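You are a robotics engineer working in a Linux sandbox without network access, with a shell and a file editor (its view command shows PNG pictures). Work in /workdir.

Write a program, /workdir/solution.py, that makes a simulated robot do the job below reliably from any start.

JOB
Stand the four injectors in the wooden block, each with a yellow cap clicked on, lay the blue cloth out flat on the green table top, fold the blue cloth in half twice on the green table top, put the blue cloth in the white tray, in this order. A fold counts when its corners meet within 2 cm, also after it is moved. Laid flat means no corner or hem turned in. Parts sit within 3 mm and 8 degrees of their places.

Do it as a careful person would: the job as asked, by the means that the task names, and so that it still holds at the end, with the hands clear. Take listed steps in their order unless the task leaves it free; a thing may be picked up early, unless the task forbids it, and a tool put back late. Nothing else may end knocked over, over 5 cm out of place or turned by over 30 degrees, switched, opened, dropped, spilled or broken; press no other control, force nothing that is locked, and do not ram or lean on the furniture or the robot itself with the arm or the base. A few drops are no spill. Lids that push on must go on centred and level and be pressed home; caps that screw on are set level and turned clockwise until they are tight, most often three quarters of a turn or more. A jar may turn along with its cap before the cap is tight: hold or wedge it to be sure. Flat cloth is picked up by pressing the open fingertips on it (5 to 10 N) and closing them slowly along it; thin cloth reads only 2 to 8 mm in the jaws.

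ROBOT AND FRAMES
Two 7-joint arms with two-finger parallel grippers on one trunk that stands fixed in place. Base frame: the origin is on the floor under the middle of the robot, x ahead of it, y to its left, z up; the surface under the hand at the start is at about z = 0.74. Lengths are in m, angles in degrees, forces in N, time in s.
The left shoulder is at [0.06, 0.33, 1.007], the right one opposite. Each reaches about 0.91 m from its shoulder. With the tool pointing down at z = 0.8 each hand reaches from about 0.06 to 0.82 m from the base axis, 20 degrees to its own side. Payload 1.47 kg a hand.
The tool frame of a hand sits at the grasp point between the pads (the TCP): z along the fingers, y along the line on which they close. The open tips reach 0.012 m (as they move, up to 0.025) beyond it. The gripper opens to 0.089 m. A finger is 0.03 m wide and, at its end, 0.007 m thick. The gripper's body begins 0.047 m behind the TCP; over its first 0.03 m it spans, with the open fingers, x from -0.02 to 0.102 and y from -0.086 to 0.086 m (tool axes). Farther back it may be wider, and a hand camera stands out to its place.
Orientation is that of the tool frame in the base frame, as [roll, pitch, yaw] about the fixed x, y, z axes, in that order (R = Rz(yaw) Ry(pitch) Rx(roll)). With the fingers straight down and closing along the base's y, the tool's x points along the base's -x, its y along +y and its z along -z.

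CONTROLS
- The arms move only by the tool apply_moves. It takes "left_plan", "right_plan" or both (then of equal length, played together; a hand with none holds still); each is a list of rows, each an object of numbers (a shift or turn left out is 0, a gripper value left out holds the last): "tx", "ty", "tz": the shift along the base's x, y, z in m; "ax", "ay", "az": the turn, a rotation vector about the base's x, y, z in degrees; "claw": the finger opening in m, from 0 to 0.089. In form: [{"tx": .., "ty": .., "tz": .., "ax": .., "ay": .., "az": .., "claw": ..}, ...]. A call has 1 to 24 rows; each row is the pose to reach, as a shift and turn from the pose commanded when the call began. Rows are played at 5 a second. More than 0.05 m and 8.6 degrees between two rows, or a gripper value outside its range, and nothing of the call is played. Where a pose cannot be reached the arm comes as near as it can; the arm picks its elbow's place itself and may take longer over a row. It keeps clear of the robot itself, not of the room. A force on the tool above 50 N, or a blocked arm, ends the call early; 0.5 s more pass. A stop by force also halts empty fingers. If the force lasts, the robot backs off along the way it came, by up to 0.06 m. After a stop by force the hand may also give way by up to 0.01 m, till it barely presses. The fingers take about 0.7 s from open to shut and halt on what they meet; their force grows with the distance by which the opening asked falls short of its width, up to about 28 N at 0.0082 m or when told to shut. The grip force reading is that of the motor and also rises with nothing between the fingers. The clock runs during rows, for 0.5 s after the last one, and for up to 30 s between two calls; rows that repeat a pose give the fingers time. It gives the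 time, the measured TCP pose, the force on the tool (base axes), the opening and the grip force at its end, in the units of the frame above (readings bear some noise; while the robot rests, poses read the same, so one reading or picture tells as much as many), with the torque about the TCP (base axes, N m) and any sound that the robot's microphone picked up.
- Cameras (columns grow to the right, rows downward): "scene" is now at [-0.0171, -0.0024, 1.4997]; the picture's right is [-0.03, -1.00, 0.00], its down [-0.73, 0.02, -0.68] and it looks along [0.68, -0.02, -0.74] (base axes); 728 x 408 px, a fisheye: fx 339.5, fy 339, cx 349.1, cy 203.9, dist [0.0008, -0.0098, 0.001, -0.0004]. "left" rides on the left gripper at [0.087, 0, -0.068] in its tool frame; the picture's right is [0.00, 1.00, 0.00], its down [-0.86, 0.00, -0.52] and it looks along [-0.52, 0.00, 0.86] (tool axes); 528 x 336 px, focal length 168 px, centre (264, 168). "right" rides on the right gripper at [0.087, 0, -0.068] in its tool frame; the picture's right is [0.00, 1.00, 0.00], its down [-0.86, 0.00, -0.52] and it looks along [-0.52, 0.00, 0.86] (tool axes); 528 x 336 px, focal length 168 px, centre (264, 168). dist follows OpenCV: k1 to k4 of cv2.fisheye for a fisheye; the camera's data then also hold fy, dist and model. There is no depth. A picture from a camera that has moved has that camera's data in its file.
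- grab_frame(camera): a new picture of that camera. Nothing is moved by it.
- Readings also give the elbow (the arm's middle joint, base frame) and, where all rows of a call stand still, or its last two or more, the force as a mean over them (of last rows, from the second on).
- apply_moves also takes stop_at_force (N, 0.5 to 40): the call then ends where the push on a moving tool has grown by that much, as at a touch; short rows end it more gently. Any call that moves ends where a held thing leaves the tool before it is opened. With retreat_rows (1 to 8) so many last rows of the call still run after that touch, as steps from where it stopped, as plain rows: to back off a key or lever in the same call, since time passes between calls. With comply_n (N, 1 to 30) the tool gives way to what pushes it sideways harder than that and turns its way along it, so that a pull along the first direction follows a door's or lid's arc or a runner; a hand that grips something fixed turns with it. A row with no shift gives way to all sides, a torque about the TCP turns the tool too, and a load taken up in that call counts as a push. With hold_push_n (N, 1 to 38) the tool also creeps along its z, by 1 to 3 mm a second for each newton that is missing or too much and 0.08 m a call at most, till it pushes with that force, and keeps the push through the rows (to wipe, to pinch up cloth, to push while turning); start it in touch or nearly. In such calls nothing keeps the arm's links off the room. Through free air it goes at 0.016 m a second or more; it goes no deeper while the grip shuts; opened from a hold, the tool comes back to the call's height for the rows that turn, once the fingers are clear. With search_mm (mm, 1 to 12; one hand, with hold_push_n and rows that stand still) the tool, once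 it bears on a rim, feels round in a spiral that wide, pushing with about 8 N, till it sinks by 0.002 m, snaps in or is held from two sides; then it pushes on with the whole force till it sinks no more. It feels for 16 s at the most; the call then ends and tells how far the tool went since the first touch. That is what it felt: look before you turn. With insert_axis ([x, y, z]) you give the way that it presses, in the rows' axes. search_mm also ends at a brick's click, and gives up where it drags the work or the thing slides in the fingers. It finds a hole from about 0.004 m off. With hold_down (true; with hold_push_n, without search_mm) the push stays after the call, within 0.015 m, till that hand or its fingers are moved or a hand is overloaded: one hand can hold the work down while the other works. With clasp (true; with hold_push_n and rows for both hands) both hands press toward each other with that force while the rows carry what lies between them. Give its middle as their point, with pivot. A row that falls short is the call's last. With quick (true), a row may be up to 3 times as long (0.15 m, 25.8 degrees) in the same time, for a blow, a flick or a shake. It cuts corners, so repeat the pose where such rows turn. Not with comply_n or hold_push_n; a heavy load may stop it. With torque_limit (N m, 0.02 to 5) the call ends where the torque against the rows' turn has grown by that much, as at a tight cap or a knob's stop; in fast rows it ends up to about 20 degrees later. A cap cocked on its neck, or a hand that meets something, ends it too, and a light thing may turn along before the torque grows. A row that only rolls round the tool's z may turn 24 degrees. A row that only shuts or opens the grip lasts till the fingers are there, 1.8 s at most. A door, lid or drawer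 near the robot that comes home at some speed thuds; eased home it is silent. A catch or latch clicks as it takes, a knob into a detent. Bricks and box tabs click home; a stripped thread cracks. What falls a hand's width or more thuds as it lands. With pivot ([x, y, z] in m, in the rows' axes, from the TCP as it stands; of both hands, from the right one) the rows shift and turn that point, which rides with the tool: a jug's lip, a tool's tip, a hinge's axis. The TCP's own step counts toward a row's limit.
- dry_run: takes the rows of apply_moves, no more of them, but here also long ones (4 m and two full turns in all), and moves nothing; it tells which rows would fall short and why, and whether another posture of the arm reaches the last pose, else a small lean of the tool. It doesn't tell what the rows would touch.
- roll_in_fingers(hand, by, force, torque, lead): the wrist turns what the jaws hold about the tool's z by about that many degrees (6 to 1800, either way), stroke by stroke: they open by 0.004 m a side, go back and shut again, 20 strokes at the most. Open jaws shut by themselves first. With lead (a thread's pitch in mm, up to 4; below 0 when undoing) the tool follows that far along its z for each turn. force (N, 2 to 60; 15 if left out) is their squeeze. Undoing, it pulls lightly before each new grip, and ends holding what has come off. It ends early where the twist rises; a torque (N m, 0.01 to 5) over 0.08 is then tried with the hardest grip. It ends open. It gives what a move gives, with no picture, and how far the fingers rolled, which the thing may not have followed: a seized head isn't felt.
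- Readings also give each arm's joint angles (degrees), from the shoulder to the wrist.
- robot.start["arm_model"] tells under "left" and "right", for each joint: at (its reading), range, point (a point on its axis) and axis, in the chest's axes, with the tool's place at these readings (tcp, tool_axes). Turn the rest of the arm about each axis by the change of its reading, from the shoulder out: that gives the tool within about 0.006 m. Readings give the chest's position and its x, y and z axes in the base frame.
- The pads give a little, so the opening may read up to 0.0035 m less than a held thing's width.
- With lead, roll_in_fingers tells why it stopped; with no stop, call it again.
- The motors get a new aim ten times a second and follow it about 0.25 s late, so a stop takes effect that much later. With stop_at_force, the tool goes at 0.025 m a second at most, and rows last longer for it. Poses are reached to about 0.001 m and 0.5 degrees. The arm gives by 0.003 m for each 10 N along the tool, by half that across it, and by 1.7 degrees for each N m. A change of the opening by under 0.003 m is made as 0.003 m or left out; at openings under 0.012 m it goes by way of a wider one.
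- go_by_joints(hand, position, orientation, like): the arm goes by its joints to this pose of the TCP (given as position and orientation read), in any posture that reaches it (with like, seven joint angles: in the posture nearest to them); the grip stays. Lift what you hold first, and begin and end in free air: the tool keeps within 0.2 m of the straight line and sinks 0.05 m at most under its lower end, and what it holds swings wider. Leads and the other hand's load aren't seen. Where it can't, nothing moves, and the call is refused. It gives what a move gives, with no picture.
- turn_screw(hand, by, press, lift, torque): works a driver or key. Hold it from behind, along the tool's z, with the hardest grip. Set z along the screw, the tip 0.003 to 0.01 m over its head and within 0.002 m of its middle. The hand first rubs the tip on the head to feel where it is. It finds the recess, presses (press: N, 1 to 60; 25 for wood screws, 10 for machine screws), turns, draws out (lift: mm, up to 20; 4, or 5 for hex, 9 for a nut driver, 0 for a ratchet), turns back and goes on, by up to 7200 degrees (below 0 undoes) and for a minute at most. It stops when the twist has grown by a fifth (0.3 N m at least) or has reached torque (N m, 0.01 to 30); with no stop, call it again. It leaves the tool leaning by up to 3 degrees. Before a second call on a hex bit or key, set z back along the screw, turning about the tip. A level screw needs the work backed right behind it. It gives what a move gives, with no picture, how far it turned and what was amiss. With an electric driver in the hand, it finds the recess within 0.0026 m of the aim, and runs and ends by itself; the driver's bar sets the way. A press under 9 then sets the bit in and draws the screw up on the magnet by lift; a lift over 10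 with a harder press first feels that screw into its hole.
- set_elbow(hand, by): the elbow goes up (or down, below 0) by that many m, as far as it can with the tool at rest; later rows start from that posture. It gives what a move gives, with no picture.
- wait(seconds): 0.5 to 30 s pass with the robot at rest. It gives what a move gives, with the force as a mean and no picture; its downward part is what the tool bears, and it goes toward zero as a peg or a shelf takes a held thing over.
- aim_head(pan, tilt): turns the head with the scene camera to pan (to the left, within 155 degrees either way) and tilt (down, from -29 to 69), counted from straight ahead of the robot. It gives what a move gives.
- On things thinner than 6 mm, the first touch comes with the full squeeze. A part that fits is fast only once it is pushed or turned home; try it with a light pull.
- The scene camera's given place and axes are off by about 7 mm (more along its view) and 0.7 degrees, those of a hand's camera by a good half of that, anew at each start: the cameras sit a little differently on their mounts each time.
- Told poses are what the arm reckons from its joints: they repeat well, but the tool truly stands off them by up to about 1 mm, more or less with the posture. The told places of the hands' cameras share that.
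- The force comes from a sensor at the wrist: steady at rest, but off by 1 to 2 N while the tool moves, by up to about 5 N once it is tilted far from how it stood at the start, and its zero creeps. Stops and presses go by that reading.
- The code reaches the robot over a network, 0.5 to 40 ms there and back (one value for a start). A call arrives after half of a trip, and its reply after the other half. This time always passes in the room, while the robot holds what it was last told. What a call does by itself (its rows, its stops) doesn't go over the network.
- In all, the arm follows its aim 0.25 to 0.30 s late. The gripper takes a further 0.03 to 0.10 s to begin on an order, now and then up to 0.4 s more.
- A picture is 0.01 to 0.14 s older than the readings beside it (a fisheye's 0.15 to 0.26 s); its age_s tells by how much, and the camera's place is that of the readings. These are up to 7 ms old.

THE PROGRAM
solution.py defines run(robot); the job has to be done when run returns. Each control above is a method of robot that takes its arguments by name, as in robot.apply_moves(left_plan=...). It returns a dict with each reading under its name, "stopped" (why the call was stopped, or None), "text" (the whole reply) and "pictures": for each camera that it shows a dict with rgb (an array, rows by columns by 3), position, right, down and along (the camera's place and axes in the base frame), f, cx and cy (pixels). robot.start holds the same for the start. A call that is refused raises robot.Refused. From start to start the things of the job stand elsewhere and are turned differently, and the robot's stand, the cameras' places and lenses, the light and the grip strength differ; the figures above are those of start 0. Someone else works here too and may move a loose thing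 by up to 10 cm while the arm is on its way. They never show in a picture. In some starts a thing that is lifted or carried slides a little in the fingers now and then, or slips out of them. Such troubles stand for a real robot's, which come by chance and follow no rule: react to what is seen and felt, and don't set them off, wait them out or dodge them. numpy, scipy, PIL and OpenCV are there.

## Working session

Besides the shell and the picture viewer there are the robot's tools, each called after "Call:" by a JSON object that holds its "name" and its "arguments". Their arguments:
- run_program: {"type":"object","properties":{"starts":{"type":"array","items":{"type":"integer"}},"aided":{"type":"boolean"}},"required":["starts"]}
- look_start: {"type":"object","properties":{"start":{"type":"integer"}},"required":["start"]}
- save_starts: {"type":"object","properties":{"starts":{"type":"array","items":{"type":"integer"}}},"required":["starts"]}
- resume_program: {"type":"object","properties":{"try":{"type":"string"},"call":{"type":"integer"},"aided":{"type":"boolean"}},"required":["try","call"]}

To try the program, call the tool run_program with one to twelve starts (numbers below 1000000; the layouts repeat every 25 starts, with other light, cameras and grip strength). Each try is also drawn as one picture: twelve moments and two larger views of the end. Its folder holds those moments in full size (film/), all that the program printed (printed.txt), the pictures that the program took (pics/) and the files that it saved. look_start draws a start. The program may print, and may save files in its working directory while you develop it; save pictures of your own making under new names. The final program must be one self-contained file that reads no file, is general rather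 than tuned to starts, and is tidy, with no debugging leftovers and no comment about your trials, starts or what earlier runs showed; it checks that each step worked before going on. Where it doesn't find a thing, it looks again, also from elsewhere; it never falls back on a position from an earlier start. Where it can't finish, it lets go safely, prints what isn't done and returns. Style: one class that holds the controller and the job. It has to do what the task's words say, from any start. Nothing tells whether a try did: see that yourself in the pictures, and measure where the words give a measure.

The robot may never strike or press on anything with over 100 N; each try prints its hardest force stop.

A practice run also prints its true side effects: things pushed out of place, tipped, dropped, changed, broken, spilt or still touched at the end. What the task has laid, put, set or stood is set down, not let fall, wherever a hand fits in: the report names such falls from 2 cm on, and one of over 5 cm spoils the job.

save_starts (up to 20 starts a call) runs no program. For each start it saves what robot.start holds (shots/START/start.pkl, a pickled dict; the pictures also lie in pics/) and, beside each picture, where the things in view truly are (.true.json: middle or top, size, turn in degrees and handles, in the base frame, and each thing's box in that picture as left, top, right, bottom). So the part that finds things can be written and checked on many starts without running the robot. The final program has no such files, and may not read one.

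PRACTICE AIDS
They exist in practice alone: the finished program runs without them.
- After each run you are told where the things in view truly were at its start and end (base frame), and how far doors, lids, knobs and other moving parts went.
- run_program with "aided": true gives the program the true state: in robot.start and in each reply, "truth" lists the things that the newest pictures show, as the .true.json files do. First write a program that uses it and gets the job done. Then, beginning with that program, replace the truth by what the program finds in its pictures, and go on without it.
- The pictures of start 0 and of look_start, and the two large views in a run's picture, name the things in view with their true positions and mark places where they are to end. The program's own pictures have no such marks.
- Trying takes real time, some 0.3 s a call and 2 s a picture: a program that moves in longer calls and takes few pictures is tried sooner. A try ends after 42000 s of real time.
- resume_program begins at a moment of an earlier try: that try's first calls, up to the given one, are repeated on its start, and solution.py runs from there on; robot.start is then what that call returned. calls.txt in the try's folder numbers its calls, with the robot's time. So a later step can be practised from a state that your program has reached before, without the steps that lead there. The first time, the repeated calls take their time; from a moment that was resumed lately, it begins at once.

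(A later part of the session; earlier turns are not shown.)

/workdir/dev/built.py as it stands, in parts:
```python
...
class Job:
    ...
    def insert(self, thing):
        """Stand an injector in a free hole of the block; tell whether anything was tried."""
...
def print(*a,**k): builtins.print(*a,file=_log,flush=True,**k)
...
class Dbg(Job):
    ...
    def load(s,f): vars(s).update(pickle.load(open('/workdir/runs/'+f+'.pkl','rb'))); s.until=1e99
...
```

```bash
cd /workdir && cat dev/10_motion.py dev/dbg.py h.sh
```

```text
class Job:
    """The controller of the two arms, and the job that they do."""

    def __init__(self, robot):
        self.robot = robot
        self.state = robot.start
        self.models = {hand: Record(**{key: np.array(value, float) for key, value in robot.start["arm_model"][hand].items()})
                       for hand in HANDS}
        self.chest = np.array(robot.start["chest position"], float)
        self.mounts = {hand: np.zeros(6) for hand in HANDS}
        self.gains = {hand: np.ones(3, np.float32) for hand in HANDS}
        self.scene = Record(table=0.74, boxes={}, things=[], heaps=[], edges=None, area=None)
        self.heard = ""
        self.least_room = ROOMY
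        self.failed = []
        self.doubted = []
        self.tipped = []
        self.slid = {}
        self.clicked = set()
        self.spot = None
        self.taken = None
        self.facing = {}
        self.steps_done = 0

    # ------------------------------------------------------------------ readings

    def call(self, name, **arguments):
        reply = getattr(self.robot, name)(**arguments)
        if "left_position" in reply:
            self.state = reply
        self.heard += "".join(line for line in reply["text"].splitlines() if line.startswith("heard"))
        return reply

    def position(self, hand):
        return np.array(self.state[hand + "_position"], float)

    def axes(self, hand):
        return Rotation.from_euler("xyz", self.state[hand + "_orientation"], degrees=True).as_matrix()

    def joints(self, hand):
        return np.array(self.state[hand + "_joint angles"], float)

    def width(self, hand):
        return self.state[hand + "_gripper_width"]

    def force(self, hand):
        return np.array(self.state[hand + "_force"], float)

    # ------------------------------------------------------------------ postures

    def azimuth(self, hand, place):
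        """The direction from the hand's shoulder to a place."""
        return bearing(np.asarray(place) - self.chest - self.models[hand].point[0])

    def posture(self, hand, place, axes, near=None):
        """The joint angles of the plain elbow-up posture for a pose, or None; near is a posture to go on from."""
        if near is None:
            swing = self.azimuth(hand, place - 0.2 * axes[:, 2])
            twist = wrap(bearing(axes[:, 0] + np.cross(axes[:, 1], -UP)) - swing)
            joints = np.array([-SIDE[hand] * swing, 0.0, 0.0, 110.0, 0.0, 70.0, SIDE[hand] * twist])
        else:
            joints = np.array(near, float)
        moving = [0, 1, 3, 4, 5, 6]
        for _ in range(30):
            reached, turned, jacobian, _ = arm_chain(self.models[hand], joints)
            miss = np.r_[place - self.chest - reached, cv2.Rodrigues(axes @ turned.T)[0][:, 0]]
            if np.abs(miss).max() < 0.001:
                if near is None:
                    joints[6] = wrap(joints[6])
                return joints
            part = jacobian[:, moving]
            change = np.degrees(np.linalg.solve(part.T @ part + 1e-4 * np.eye(6), part.T @ miss))
            joints[moving] += change * min(1.0, 20.0 / np.abs(change).max())
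        return None

    def path_strain(self, hand, poses):
        """The worst strain of the arm along a path of poses."""
        joints, worst = None, 0.0
        for place, axes in self.between(poses, 0.06, 20.0):
            joints = self.posture(hand, place, axes, joints)
            if joints is not None and place is poses[0][0] and apart(place, self.position(hand)) < 0.002:
                joints[6] = self.joints(hand)[6] + wrap(joints[6] - self.joints(hand)[6])
            worst = max(worst, strain(joints))
            if worst > 2:
                break
        return worst

    def leaning(self, hand, place, axes, beyond=0.0, elbow=58):
        """The pose with the TCP, or a point beyond it, at a place, leaning out or in only as much as the reach demands."""
        across = heading(self.azimuth(hand, place) - 90)
        for lean in range(0, 76, 4) if apart(place, self.chest + self.models[hand].point[0]) > 0.4 else range(0, -62, -4):
            turned = spin(across * np.radians(lean)) @ axes
            if within_reach(self.posture(hand, place - beyond * turned[:, 2], turned), elbow):
                break
        return place - beyond * turned[:, 2], turned

    # ------------------------------------------------------------------ moving

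    @staticmethod
    def steps(start, end, step, turn):
        angle = Rotation.from_matrix(end[1] @ start[1].T).magnitude()
        return max(int(np.ceil(max(np.linalg.norm(end[0] - start[0]) / step, np.degrees(angle) / turn) - 1e-6)), 1)

    @staticmethod
    def leg(start, end, count):
        vector = Rotation.from_matrix(end[1] @ start[1].T).as_rotvec()
        return [(start[0] + (end[0] - start[0]) * part, spin(vector * part) @ start[1])
                for part in np.arange(1, count + 1) / count]

    def between(self, poses, step, turn):
        """The poses along a path, no farther apart than a step and a turn."""
        return poses[:1] + [pose for start, end in zip(poses, poses[1:])
                            for pose in self.leg(start, end, self.steps(start, end, step, turn))]

    def pose(self, hand):
        return self.position(hand), self.axes(hand)

    def follow(self, paths, step=0.04, claws=None, **options):
        """Lead the hands together through their waypoints, each a pose or a place; tell whether they got there."""
        while True:
            ends, tracks = {hand: self.pose(hand) for hand in paths}, {hand: [] for hand in paths}
            for points in zip(*paths.values()):
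                starts = ends
                ends = {hand: (np.asarray(point[0], float), point[1]) if isinstance(point, tuple)
                        else (np.asarray(point, float), starts[hand][1]) for hand, point in zip(paths, points)}
                count = max(self.steps(starts[hand], ends[hand], step, 7.5) for hand in paths)
                for hand in paths:
                    tracks[hand] += self.leg(starts[hand], ends[hand], count)
            plans = {}
            for hand, track in tracks.items():
                place, axes = self.pose(hand)
                rows = [dict(zip(("tx", "ty", "tz", "ax", "ay", "az"), map(float, np.r_[
                    goal - place, Rotation.from_matrix(turned @ axes.T).as_rotvec(degrees=True)]))) for goal, turned in track[:22]]
                if claws and hand in claws:
                    rows = [dict(row, claw=float(claws[hand])) for row in rows]
                plans[hand + "_plan"] = rows + rows[-1:] * (2 if len(track) <= 22 else 0)
            if self.call("apply_moves", **plans, **options)["stopped"]:
                return False
            missed = max(np.linalg.norm(self.position(hand) - track[:22][-1][0]) for hand, track in tracks.items())
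            paths = {hand: track[22:] for hand, track in tracks.items()}
            if missed > 0.04 or not any(paths.values()):
                return missed < 0.005

    def move(self, hand, place, axes=None, claw=None, **options):
        goal = (place, self.axes(hand) if axes is None else axes)
        return self.follow({hand: [goal]}, claws=None if claw is None else {hand: claw}, **options)

    def shift(self, hand, by, **options):
        return self.move(hand, self.position(hand) + by, **options)

    def grip(self, hands, opening):
        hands = [hands] if isinstance(hands, str) else hands
        self.call("apply_moves", **{hand + "_plan": [{"claw": float(opening)}] for hand in hands})

    def swing(self, hand, place, axes):
        """Go by the joints, through free air, to a pose in the plain posture; tell whether the arm could."""
        joints = self.posture(hand, np.asarray(place, float), axes)
        try:
            if joints is not None:
                self.call("go_by_joints", hand=hand, position=[float(v) for v in place], like=[float(v) for v in joints],
                          orientation=[float(v) for v in Rotation.from_matrix(axes).as_euler("xyz", degrees=True)])
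        except self.robot.Refused:
            if DEBUG: print('  swing refused')
            return False
        return joints is not None

    def raise_elbow(self, hand):
        """The elbow sags outward as the arm works, which costs reach; put it back on top."""
        if abs(np.prod(np.sin(np.radians(self.joints(hand)[1:3])))) > 0.35:
            self.call("set_elbow", hand=hand, by=0.3)

    def wound_up(self, hand):
        """Whether the shoulder and the upper arm have turned far against each other, as they do little by little."""
        return abs(self.joints(hand)[0] + SIDE[hand] * self.azimuth(hand, self.position(hand))) > 90

    def route(self, room, body, poses, low):
        """A path raised to pass over all that lies below it: on one level, or low, with the lie of the land."""
        steps = self.between(poses, 0.012, 7.0)
        places, heights = np.array([place for place, _ in steps]), np.zeros(len(steps))
        ends = places[[0, -1], 2]
        points = placed(body, [(at(place, 0), axes) for place, axes in steps])
        for level in np.arange(ends.min() + 0.25, ends.min() - 0.001, -0.01):
            unknown = heights == 0
            if unknown.any():
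                heights[unknown] = np.where(clearance(room, points[unknown] + UP * level) < 0.012, level + 0.01, 0)
        heights = ndimage.maximum_filter1d(np.maximum(heights, ends.min()), 3)
        if not low:
            return [(at(place, max(place[2], heights.max())), axes) for place, axes in poses]
        heights[[0, -1]] = np.maximum(heights[[0, -1]], ends)
        order = np.arange(len(steps))
        heights = (heights - 0.012 * np.abs(order[:, None] - order)).max(axis=1)
        return [(at(place, height), axes) for (place, axes), height in zip(steps, heights)]

    def travel(self, hand, goal, opening=None, held=None):
        """Take a hand to a pose by a way that is clear and easy on the arm; what it holds goes low and slowly."""
        start, room = self.pose(hand), obstacles(self.scene, *([held.thing] if held else []))
        widths = np.linspace(self.width(hand), self.width(hand) if opening is None else opening, 3)
        body = np.vstack([gripper_points(width) for width in set(widths.round(3))] + ([held.skin] if held else []))
        middle, options = (start[0] + goal[0]) / 2, []
        for twist in (None, 0, 60, -60, 110, -110):
            midway = [] if twist is None else [self.leaning(hand, middle, attitude(self.azimuth(hand, middle) + twist))]
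            way = self.route(room, body, [start, *midway, goal], held)
            options.append((self.path_strain(hand, [start, *way, goal]), way))
            if options[-1][0] < 1.05:
                break
        worst, way = min(options, key=lambda option: option[0])
        tight = clearance(room, placed(body, [start, goal])) < 0.012
        if tight[0]:
            self.move(hand, *way[0], step=0.015, stop_at_force=4.5 if held else 15)
            if held and self.state["stopped"]:
                if DEBUG: print('  caught', self.state["stopped"], self.force(hand))
                self.move(hand, *start, step=0.015)
                return False
        self.raise_elbow(hand)
        high = max(goal[0][2], self.scene.table + 0.24)
        awkward = worst > 0.2 + max(1.4, *(strain(self.posture(hand, *end)) for end in (start, goal)))
        if awkward or self.wound_up(hand) and not held:
            self.move(hand, *self.leaning(hand, at(start[0], max(start[0][2], high)), start[1]))
            if self.swing(hand, *self.leaning(hand, at(goal[0], high), goal[1])):
                way = way[-1:]
            elif awkward:
                return False
        way = way if held else [pose for pose in way for _ in range(2)]
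        arrived = self.follow({hand: way + ([] if tight[1] else [goal])}, step=0.018 if held else 0.04,
                              claws=None if opening is None else {hand: opening})
        self.raise_elbow(hand)
        return self.move(hand, *goal, step=0.015, stop_at_force=8) if arrived and tight[1] else arrived
import time, pickle, builtins, os
np.set_printoptions(precision=4,suppress=True,linewidth=200,legacy='1.25')
_log=open('log.txt','w')
def print(*a,**k): builtins.print(*a,file=_log,flush=True,**k)
START=int(os.getcwd().split('start')[-1]) if 'start' in os.getcwd() else 0
DEBUG=1; T0=time.time()
class Dbg(Job):
    truth=None; until=1e99; n=0; limit=900; dumps=0
    def call(s,name,**k):
        s.n+=1
        if s.n>s.limit or time.time()>s.until: raise RuntimeError('call limit')
        o=Job.call(s,name,**k)
        if o.get('truth'):
            s.truth=o['truth']
            for t in s.truth: s.seen[t['name'],tuple(t.get('centre',()))]=t
        if o.get('stopped') and not k.get('stop_at_force'): print('  #%d STOP'%s.n,name,o['stopped'])
        for line in o['text'].split('\n'):
            if line.strip() and line!='taken' and not line.startswith(('stopped in','left_','right_','clock','chest','head pan','left joints','right joints','truth','stops so far','hardest press')): print('  #%d TEXT'%s.n,line[:300])
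        return o
    def follow(s,paths,**k):
        ok=Job.follow(s,paths,**k)
        if not ok and not s.state.get('stopped') and max(np.linalg.norm(s.position(h)-(p[-1][0] if isinstance(p[-1],tuple) else p[-1])) for h,p in paths.items())>0.012:
            for h in paths: print('  #%d SHORT'%s.n,h,paths[h][-1][0],s.position(h),s.joints(h))
        return ok
    def true(s,n): return [t for t in (s.truth or s.robot.start.get('truth') or []) if t['name']==n]
    def survey(s):
        Job.survey(s); sc=s.scene; b=sc.boxes['board'].top
        T=[t for t in s.seen.values()] if s.truth else []
        I=lambda v:'(%s)'%','.join('%d'%round(x) for x in v)
        out=[]
        for t in sc.things:
            if t.seat[0]=='loose':
                e=''
                c=[x for x in T if t.kind in x['name'] and 'board' not in x['name']]
                if c:
                    x=min(c,key=lambda x:np.linalg.norm(t.place-x['centre'])); d=np.linalg.norm(t.place-x['centre'])
                    if 0.03>d>0.0045: e+='!err%d'%(d*1000)
                    if abs(np.degrees(np.arccos(np.clip(t.axis[2],-1,1)))-x['tilt'])>12 and d<0.03: e+='!tilt%d'%x['tilt']
                out.append(t.kind[0]+I((t.place-b)*1000)+('^' if t.axis[2]>.9 else 'v' if t.axis[2]<-.9 else '%d'%bearing(t.axis))+e)
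        print('#%d S%d blk%s%.0fm%.0f'%(s.n,len(sc.views),I((sc.boxes['block'].top-b)[:2]*1000),sc.boxes['block'].yaw,100*getattr(sc.boxes['block'],'match',0)),''.join(t.kind[0]+t.seat[0][0]+str(t.seat[1]) for t in sc.things if t.seat[0]!='loose'),*out)
        if s.dumps<getattr(s,'maxdumps',0) or len(sc.things)!=8 and s.dumps<3:
            s.dumps+=1; pickle.dump(dict(pics=[v.picture for v in sc.views],mount=s.mounts['left'],gain=s.gains['left'],truth=T,boxes=sc.boxes,edges=sc.edges,area=sc.area,heaps=sc.heaps,things=sc.things),open('survey%d.pkl'%s.n,'wb'))
        s.seen={}; s.save()
    def save(s):
        sc=Record(**{k:v for k,v in vars(s.scene).items() if k!='views'})
        pickle.dump(dict({k:v for k,v in vars(s).items() if k not in ('robot','state','scene','seen','truth','n','limit','cloth')},scene=sc),open('st%d.pkl'%s.n,'wb'))
    def load(s,f): vars(s).update(pickle.load(open('/workdir/runs/'+f+'.pkl','rb'))); s.until=1e99
    def take(s,p):
        A=lambda m:'(%d,%d,%d)'%tuple(Rotation.from_matrix(m@DOWN).as_euler('ZYX',degrees=True).round()); I=lambda v:'(%s)'%','.join('%d'%round(x*1000) for x in v); b=s.scene.boxes['board'].top
        print('  #%d TAKE'%s.n,p.thing.kind[0]+I(p.thing.place-b),'c%.1f'%p.cost,A(p.axes),'->',A(p.axes_there),I(p.goal.place-b),'E'*p.hold.endwise,I([p.hold.along,p.hold.local[0],p.hold.opening]))
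        return Job.take(s,p)
    def put_away_cloth(s):
        print('#%d INJ DONE %.0fs cpu %.0f real %.0f'%(s.n,s.state['clock'],time.process_time(),time.time()-T0)); Job.put_away_cloth(s)
    seen={}
    def pic(s,c): return s.call('grab_frame',camera=c)['pictures'][c]
    def see_cloth(s,*a,**k):
        c=Job.see_cloth(s,*a,**k); t=s.true('blue cloth'); I=lambda v:'(%s)'%','.join('%d'%round(x*1000) for x in v)
        print('#%d %.0fs CLOTH %.3f'%(s.n,s.state['clock'],c.share),*([t[0]['lies_open'],t[0]['top_z'],'S%.0f'%(1000*spread(np.array(t[0]['own_corners'])))]+[I(k-s.spot) for k in t[0]['own_corners']] if t else []))
        g=level_grid(s.spot,(0.25,0.3),0.002); im=from_above(c.views[-1],g)[0].clip(0,255).astype(np.uint8).copy(); P=lambda p:tuple(int(x) for x in ((np.array(p)-g[0,0])[1::-1]/0.002).round())
        for k,a in sharp_tips(c): cv2.circle(im,P(k),2,(255,255,0) if a<120 else (0,0,0),1)
        for k in (t[0]['own_corners'] if t else []): cv2.circle(im,P(k),1,(255,0,0),-1)
        cv2.imwrite('c%04d.png'%s.n,im[::-1,::-1,::-1]); s.outline=c.outline; s.save()
        return c
    def cl(s,tag='',cam='scene'):
        s.pic(cam)
        for c in s.true('blue cloth'):
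            print('#%d %.0f %s'%(s.n,s.state['clock'],tag),*['(%s)'%','.join('%d'%round(x*1000) for x in k-s.spot) for k in c['own_corners']],'w',s.width('left'),s.width('right'))
            return np.array(c['own_corners'])
def spread(k): return max(np.linalg.norm(a-b) for a in k for b in k)
def polar(j,tag,out,hand='right'):
    j.pic(hand); K=np.array(j.true('blue cloth')[0]['own_corners']); R=K-K.mean(0)
    print('#%d %s S%.0f lat'%(j.n,tag,spread(K)*1000),*(R@np.cross(UP,out)*1000).round().astype(int),'rad',*(R@out*1000).round().astype(int),'z',*((K[:,2]-.74)*1000).round().astype(int),'at',*((K.mean(0)-j.spot)[:2]*1000).round().astype(int)); return K
def closeup(j,tip,out,hand='right',name=None):
    v=j.watch(hand,at(tip,tip[2]+0.12),tip+lattice((-.04,.04),(-.04,.04),[0]),attitude(bearing(-out),-15))
    g=tip+(level_grid(np.zeros(3),0.06,0.0005))@spin([0,0,np.radians(bearing(-out))]).T-out*0.02
    im=from_above(v,g)[0]; cv2.imwrite('k%04d.png'%j.n,np.clip(im*(130/np.percentile(im,70)),0,255).astype(np.uint8)[::-1,::-1,::-1])
#!/bin/bash
python3 - "$@" <<'PY'
import sys,glob,re,numpy as np
for r in sys.argv[1:]:
  for d in sorted(glob.glob('/workdir/runs/%s*'%r)):
    out=[]; last=''
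    for l in open(d+'/log.txt'):
        l=l.strip()
        if 'CLOTH' in l:
            K=np.array([eval(x) for x in re.findall(r'\([-\d,]+\)',l)]); last=l.split()[0]
            if len(K)==4:
                K=K[np.argsort(K[:,2],kind='stable')]; last+=' '+re.search(r'S\d+',l)[0]; det=''.join('(%d,%d)'%tuple(k[:2]-K[0,:2]) for k in K[1:])
            else: det=''
        elif l.startswith('mis1'): out.append('\n  %s m1 %.0f'%(last.split()[0],float(l.split()[1])*1e3))
        elif l.startswith('mis2'): out.append('%s%s m2 %.0f'%(last.split()[-1],det,float(l.split()[1])*1e3))
        elif ' loop ' in l: out.append(re.sub(r'\.(?=[ \]])','',re.sub(' +',' ',l.split('loop')[1])))
        elif l.startswith('tray') and float(l.split()[5])>-0.1: out.append('| TRAY sp%.0f %s%s m %.0f'%(float(l.split()[2])*1e3,last.split()[-1],det,float(l.split()[7])*1e3))
        elif ' pinch ' in l and out and ('m2' in out[-1] or 'TRAY' in out[-1]) and "'right'" not in l: out.append('w'+l.split()[-1][:-2])
        elif re.search('DONE|Error|Trouble|Done|Stopped',l): out.append(l[:40])
    print(d.split('start')[-1],*out)
PY
```

```bash
cd /workdir && cat runs/154*/log.txt | cut -c1-260 | head -40; grep -n "def trailing" -A8 dev/0*.py; grep -n "def attitude" -A6 dev/0*.py; grep -n "def park" -A16 dev/1*.py; grep -n "def watch" -A28 dev/11_looking.py; grep -n "def view" -A8 dev/11_looking.py
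```

```text
> M right -3.5 L314
> meas  (-13,-346,2) (-10,-348,1) (-12,-658,1) (-11,-654,10) w88.8 54.0 R [ 126. -497. -256.] top10
> M left -4.5 L303
> meas  (-13,150,2) (-11,148,1) (-10,-161,1) (-10,-157,10) w59.5 3.6 R [105.  -4. -34.] top49
> shut  (-38,135,2) (-35,134,1) (-29,-140,1) (-29,-133,8) w4.0 3.6 R [101.   2.  -1.] top31
> up    (-40,128,2) (-37,127,1) (-35,-132,1) (-35,-125,9) w4.0 3.6 R [101.  -0.  -7.] top61
> hang  (11,45,35) (-1,34,28) (-4,36,25) (-21,37,35) w4.0 3.6 R [   0. -103.   -2.] top191
> land S15 (0,0,1) (-8,-9,1) (-11,-8,2) (-7,-8,11) top16
dev/00_head.py:70:def trailing(yaw, roll, slant=0.0):
dev/00_head.py-71-    """Tool axes rolled to let a cloth trail from the fingers, which slant toward the camera within the cloth's plane."""
dev/00_head.py-72-    return Rotation.from_euler("ZXY", [yaw, roll, -slant], degrees=True).as_matrix() @ DOWN
dev/00_head.py-73-
dev/00_head.py-74-
dev/00_head.py-75-def tip_reach(opening):
dev/00_head.py-76-    """How far the fingertips stand beyond the TCP at this opening."""
dev/00_head.py-77-    return -0.030 + np.sqrt(0.055 ** 2 - (opening / 2 - 0.009) ** 2)
dev/00_head.py-78-
dev/00_head.py:65:def attitude(yaw, pitch=0.0, roll=0.0):
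dev/00_head.py-66-    """Tool axes, counted from fingers down and camera ahead; a pitch below 0 points the fingers ahead."""
dev/00_head.py-67-    return Rotation.from_euler("ZYX", [yaw, pitch, roll], degrees=True).as_matrix() @ DOWN
dev/00_head.py-68-
dev/00_head.py-69-
dev/00_head.py-70-def trailing(yaw, roll, slant=0.0):
dev/00_head.py-71-    """Tool axes rolled to let a cloth trail from the fingers, which slant toward the camera within the cloth's plane."""
--
dev/05_planning.py:124:def attitude_costs(axes, azimuth):
dev/05_planning.py-125-    """A first guess at how awkward tool axes are: tilted, rolled or twisted far from the arm's direction."""
dev/05_planning.py-126-    tilt = np.degrees(np.arccos(np.clip(-axes[..., 2, 2], -1, 1)))
dev/05_planning.py-127-    ahead = axes[..., 0] + np.cross(axes[..., 1], -UP)
dev/05_planning.py-128-    twist = np.abs(wrap(np.degrees(np.arctan2(ahead[..., 1], ahead[..., 0])) - azimuth))
dev/05_planning.py-129-    cost = 0.5 * (tilt / 45) ** 2 + 1.5 * np.abs(axes[..., 2, 1]) + twist / 900 + np.maximum(twist - 115, 0) / 60
dev/05_planning.py-130-    return np.where((tilt < 63) & (twist < 165), cost, np.inf)
dev/11_looking.py:53:    def park(self, hand):
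dev/11_looking.py-54-        place = self.chest + [0.38, SIDE[hand] * 0.45, 0.08]
dev/11_looking.py-55-        self.travel(hand, (place, attitude(0)), OPEN)
dev/11_looking.py-56-
dev/11_looking.py-57-    def set_up(self):
dev/11_looking.py-58-        """Get to know the cameras and the things that stay where they are."""
dev/11_looking.py-59-        scene, views = self.scene, []
dev/11_looking.py-60-        for hand in HANDS:
dev/11_looking.py-61-            self.swing(hand, self.chest + [0.42, 0.05 + SIDE[hand] * 0.29, 0.1], attitude(0, -30))
dev/11_looking.py-62-            self.grip(hand, OPEN)
dev/11_looking.py-63-        middle = at(self.chest + [0.55, 0, 0], scene.table)
dev/11_looking.py-64-        for hand in HANDS:
dev/11_looking.py-65-            view = self.view(hand)
dev/11_looking.py-66-            ahead, seen = from_above(view, level_grid(middle + [0.1, -0.05, 0], 0.2, 0.005))
dev/11_looking.py-67-            shown = view.rgb[is_green(view.rgb * TABLE_COLOUR / np.median(ahead[seen], axis=0)) & view.free]
dev/11_looking.py-68-            self.gains[hand] = TABLE_COLOUR / np.median(shown, axis=0)
dev/11_looking.py-69-            views.append(read_colours(make_view(view.picture, self.mounts[hand], self.gains[hand])))
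16:    def watch(self, hand, eye, targets, liked=None):
17-        """A view of some places from an eye point, or from as little above it as the hand's room allows."""
18-        room, now = obstacles(self.scene), self.axes(hand) if liked is None else liked
19-        best, body = (np.inf, None), np.vstack([gripper_points(width) for width in (0.0, 0.045, OPEN)])
20-        for rise in np.arange(0, 0.2, 0.025):
21-            place, options = np.asarray(eye, float) + UP * rise, []
22-            for yaw, pitch in product(range(-170, 180, 20), (0, -15, -30, -45)):
23-                axes = attitude(yaw, pitch)
24-                camera = Record(place=place, axes=axes @ CAMERA_AXES, f=185.0, centre=np.array([264.0, 168.0]))
25-                missed = 1 - sample(gripper_mask(), project(camera, targets)).mean()
26-                turn = Rotation.from_matrix(axes @ now.T).magnitude()
27-                options.append((5 * missed + (0.15 if liked is None else 0.8) * turn + 12 * rise + 0.3 * attitude_costs(axes, self.azimuth(hand, place)), axes))
28-            for cost, axes in sorted(options, key=lambda option: option[0]):
29-                pose = (place - axes @ CAMERA_AT, axes)
30-                if cost < best[0] and clearance(room, placed(body, [pose]))[0] > 0.015:
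31-                    effort = strain(self.posture(hand, *pose))
32-                    if effort < 1.1:
33-                        best = min(best, (cost + effort ** 2, pose), key=lambda option: option[0])
34-        if best[1] is not None:
35-            self.travel(hand, best[1], OPEN)
36-        return self.view(hand)
37-
38-    def calibrate(self, hand, middle):
39-        """Find how the hand's camera sits on its mount, from views of the bare table."""
40-        azimuth, pictures = self.azimuth(hand, middle), []
41-        for twist, pitch, eye in ((-80, -20, (0.07, 0.0, 0.22)), (-45, -28, (-0.05, -0.04, 0.21)), (-25, 0, (0.04, -0.06, 0.18)),
42-                                  (25, -28, (-0.04, 0.05, 0.25)), (40, 0, (0.08, 0.02, 0.19)), (80, -20, (-0.02, -0.05, 0.22))):
43-            axes = attitude(azimuth + twist, pitch)
44-            place = middle + eye - axes @ CAMERA_AT
3:    def view(self, hand):
4-        """A new picture of a hand's camera, with its pose and its colours set right."""
5-        self.call("wait", seconds=0.5)
6-        view = make_view(self.call("grab_frame", camera=hand)["pictures"][hand], self.mounts[hand], self.gains[hand])
7-        if self.width(hand) < OPEN - 0.004:
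8-            points, hidden = gripper_points(round(self.width(hand), 3)), np.zeros(view.free.shape, np.uint8)
9-            for side in (1, -1):
10-                finger = points[(side * points[:, 1] >= 0) & (points[:, 2] > -0.016)]
11-                cv2.fillConvexPoly(hidden, cv2.convexHull(project(view, placed(finger, [self.pose(hand)])[0]).astype(np.int32)), 1)
```

```bash
cd /workdir && ./h.sh 147 | cut -c1-420; grep -h '^spot' runs/147*/log.txt | head -12; for d in runs/147*; do python3 -c "
import pickle,glob,sys,re
" ; done; cat b.sh dev/build.py
```

```text
251 
  #164 m1 7  0 op 83.5 w 3.5 asym 6.9 rest 214 S21(15,12)(12,10)(12,13) m2 17 S22(14,13)(12,11)(12,14) m2 14 w0.0112 | TRAY sp23 S22(1,22)(3,17)(2,18) m 14 | TRAY sp9 S21(-1,21)(-1,14)(-2,14) m 16 DONE 296
252 
  #310 m1 9  0 op 78.8 w 3.5 asym 1.8 rest 196 S46(-2,-12)(1,-15)(26,-35) m2 9 S44(-3,-11)(1,-14)(25,-35) m2 8 w0.0094 | TRAY sp19 S37(2,-1)(7,-3)(35,-1) m 7 | TRAY sp20 S37(2,-2)(6,-4)(34,-9) m 10 DONE 441
300 
  #243 m1 6  0 op 83.1 w 10.2 asym -0.1 rest 213  1 op 89.0 w 3.5 asym -1.8 rest 202 S13(-4,-12)(-7,-7)(-6,-2) m2 8 w0.0102 | TRAY sp17 S9(1,-8)(-3,-5)(-3,-1) m 10 | TRAY sp18 S8(1,-8)(-4,-6)(-4,-5) m 10 DONE 362
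303 
  #300 m1 7  0 op 87.7 w 4.8 asym -7.2 rest 191 S19(-14,-5)(-18,-3)(-17,3) m2 8 w0.0065 | TRAY sp24 S21(-7,-16)(-12,-15)(-13,-15) m 20 | TRAY sp24 S21(-7,-15)(-12,-15)(-13,-15) m 18 DONE 408
306 
  #402 m1 7  0 op 85.4 w 4.1 asym -8.5 rest 196  1 op 82.9 w 4.1 asym -5.0 rest 198 S39(-7,13)(23,-7)(-8,17) m2 10 w0.0092 | TRAY sp21 S38(-14,4)(-17,6)(21,6) m 14 | TRAY sp21 S38(-14,4)(-17,5)(21,6) m 12 DONE 524
307 
  #255 m1 7  0 op 89.0 w 3.6 asym -2.9 rest 201 S10(-5,-4)(-3,-8)(-2,-6) m2 5 w0.0068 | TRAY sp28 S8(-3,-1)(0,-4)(0,-3) m 29 | TRAY sp26 S9(-3,-2)(0,-5)(-1,-6) m 22 DONE 361
308 
  #458 m1 8  0 op 88.8 w 4.4 asym -0.1 rest 205 S16(-9,-4)(-7,-4)(-4,-1) m2 9 w0.0116 | TRAY sp3 S43(-4,0)(1,1)(-6,40) m 19 | TRAY sp3 S43(-4,0)(1,1)(-6,40) m 19 DONE 552
311 
  #289 m1 6  0 op 87.6 w 12.2 asym 4.2 rest 216  1 op 89.0 w 12.2 asym 6.6 rest 219  2 op 89.0 w 12.2 asym 9.1 rest 220  3 op 89.0 w 12.2 asym 8.7 rest 222  5 op 84.6 w 3.2 asym -5.2 rest 198 S21(-16,-10)(-20,-7)(-19,-3) m2 6 w0.007 | TRAY sp30 S16(-4,-16)(-7,-12)(-6,-8) m 14 | TRAY sp30 S15(-1,-14)(-4,-11)(-4,-14) m 11 DONE 464
312 
  #232 m1 6  0 op 89.0 w 3.9 asym -1.6 rest 198 S14(-1,-10)(-2,-14)(0,-10) m2 7 S13(0,-10)(-2,-13)(-2,-12) m2 6 w0.007 | TRAY sp26 S8(3,0)(5,-3)(6,-2) m 35 DONE 337
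314 
  #235 m1 6  0 op 82.9 w 4.8 asym -4.4 rest 194 S12(-6,-9)(-9,-6)(-6,-1) m2 7 w0.0107 | TRAY sp20 S19(-3,0)(-5,1)(-2,18) m 8 | TRAY sp20 S9(-2,0)(-4,2)(-4,7) m 12 DONE 342
spot [ 0.015 -0.35  -0.012] 0.04500000000000001
spot [ 0.015 -0.325 -0.012] 0.04000000000000001
spot [ 0.02  -0.345 -0.012] 0.020000000000000018
spot [ 0.01  -0.35  -0.012] 0.015000000000000013
spot [ 0.01  -0.33  -0.012] 0.035
spot [ 0.01  -0.34  -0.012] 0.03
spot [ 0.015 -0.325 -0.012] 0.04000000000000001
spot [ 0.01  -0.34  -0.012] 0.03
spot [ 0.01  -0.34  -0.012] 0.024999999999999994
spot [ 0.01  -0.345 -0.012] 0.020000000000000018
#!/bin/bash
cd /workdir; (cat dev/ecommon.py; echo; cat "$@") > /tmp/x.py; python3 dev/build.py /tmp/x.py; python3 -m py_compile solution.py
import sys,glob
parts=sorted(glob.glob('/workdir/dev/[0-9][0-9]_*.py'))
s=''.join(open(p).read() for p in parts)
if len(sys.argv)>1:
    s=s.replace('\ndef run(robot):','\ndef run_final(robot):')
    s+='\n'+open('/workdir/dev/dbg.py').read()+'\n'+open(sys.argv[1]).read()
open('/workdir/solution.py','w').write(s)
open('/workdir/dev/built.py','w').write(s)
```

```bash
cd /workdir && grep -n "slant" dev/1[0-4]*.py && grep -h '>' runs/15[1-3]*/log.txt | grep -E 'shut|land' | cut -c1-160 && python3 - <<'EOF'
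import pickle,glob,sys
sys.path.insert(0,'/workdir/dev')
import re
for d in sorted(glob.glob('/workdir/runs/14[37]_*'))+sorted(glob.glob('/workdir/runs/150_*')):
    f=sorted(glob.glob(d+'/st*.pkl'),key=lambda s:int(re.findall(r'st(\d+)\.pkl',s)[0]))
    if not f: continue
    class U(pickle.Unpickler):
        def find_class(s,m,n):
            try: return super().find_class(m,n)
            except Exception: 
                import types; return types.SimpleNamespace
    s=U(open(f[-1],'rb')).load()
    print(d[-12:],int(d.split('start')[-1])%25,s['spot'].round(3)[:2],(s['scene'].boxes['tray'].top-s['spot']).round(3)[:2],round(s['scene'].boxes['tray'].yaw),end=' | ')
EOF
```

```text
dev/14_cloth.py:120:    def carry(self, paths, headings, step=0.03, roll=0.0, slant=0.0):
dev/14_cloth.py:128:            poses[hand] = [self.leaning(hand, point, trailing(yaw, roll, slant), TIP) for point, yaw in zip(path, yaws)]
> land S15 (0,0,1) (-14,-6,1) (-14,-4,2) (-8,-1,9) top14
> land S267 (0,0,1) (88,-49,1) (41,-264,1) (-28,-32,3) top55
> shut  (-35,113,3) (-30,122,1) (-14,-126,1) (-15,-125,5) w5.6 5.0 R [101.   6.  -1.] top34
> land S22 (0,0,1) (-18,-13,1) (-18,-10,2) (-16,-8,8) top23
143_start300 0 [0.449 0.08 ] [0.268 0.282] -7 | 143_start302 2 [ 0.44  -0.001] [0.287 0.295] -13 | 143_start303 3 [ 0.44  -0.075] [0.254 0.29 ] -2 | 143_start304 4 [0.59  0.045] [0.249 0.33 ] 0 | 143_start306 6 [ 0.392 -0.055] [0.268 0.318] 2 | 143_start307 7 [ 0.491 -0.015] [0.288 0.281] -14 | 143_start308 8 [ 0.595 -0.   ] [0.244 0.324] 0 | 143_start309 9 [ 0.441 -0.075] [0.291 0.255] -22 | 143_start310 10 [ 0.446 -0.005] [0.275 0.303] -6 | 143_start311 11 [ 0.586 -0.11 ] [0.284 0.293] -12 | 143_start312 12 [ 0.44  -0.005] [0.282 0.315] 5 | 143_start314 14 [ 0.49  -0.071] [0.279 0.278] -13 | 147_start251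 1 [ 0.495 -0.075] [0.244 0.351] 0 | 147_start252 2 [ 0.445 -0.   ] [0.282 0.295] -13 | 147_start300 0 [0.449 0.08 ] [0.268 0.282] -7 | 147_start303 3 [ 0.44  -0.075] [0.254 0.29 ] -2 | 147_start306 6 [ 0.391 -0.056] [0.269 0.319] 2 | 147_start307 7 [ 0.49  -0.014] [0.288 0.279] -14 | 147_start308 8 [ 0.596 -0.001] [0.244 0.325] 0 | 147_start311 11 [ 0.59  -0.115] [0.279 0.298] -12 | 147_start312 12 [ 0.44  -0.014] [0.282 0.324] 4 | 147_start314 14 [ 0.49  -0.071] [0.279 0.278] -13 | 150_start251 1 [ 0.495 -0.075] [0.244 0.351] 0 | 150_start252 2 [0.445 0.   ] [0.283 0.294] -13 | 150_start255 5 [ 0.495 -0.05 ] [0.258 0.314] -5 | 150_start256 6 [ 0.385 -0.056] [0.272 0.318] 1 | 150_start300 0 [0.449 0.08 ] [0.268 0.282] -7 | 150_start303 3 [ 0.435 -0.075] [0.259 0.29 ] -2 | 150_start306 6 [ 0.391 -0.056] [0.269 0.319] 2 | 150_start307 7 [ 0.491 -0.015] [0.288 0.28 ] -14 | 150_start308 8 [ 0.596 -0.001] [0.244 0.325] 0 | 150_start311 11 [ 0.585 -0.126] [0.284 0.308] -12 | 150_start312 12 [ 0.44 -0.01] [0.282 0.319] 5 | 150_start314 14 [ 0.49  -0.071] [0.28  0.278] -13 | 
```

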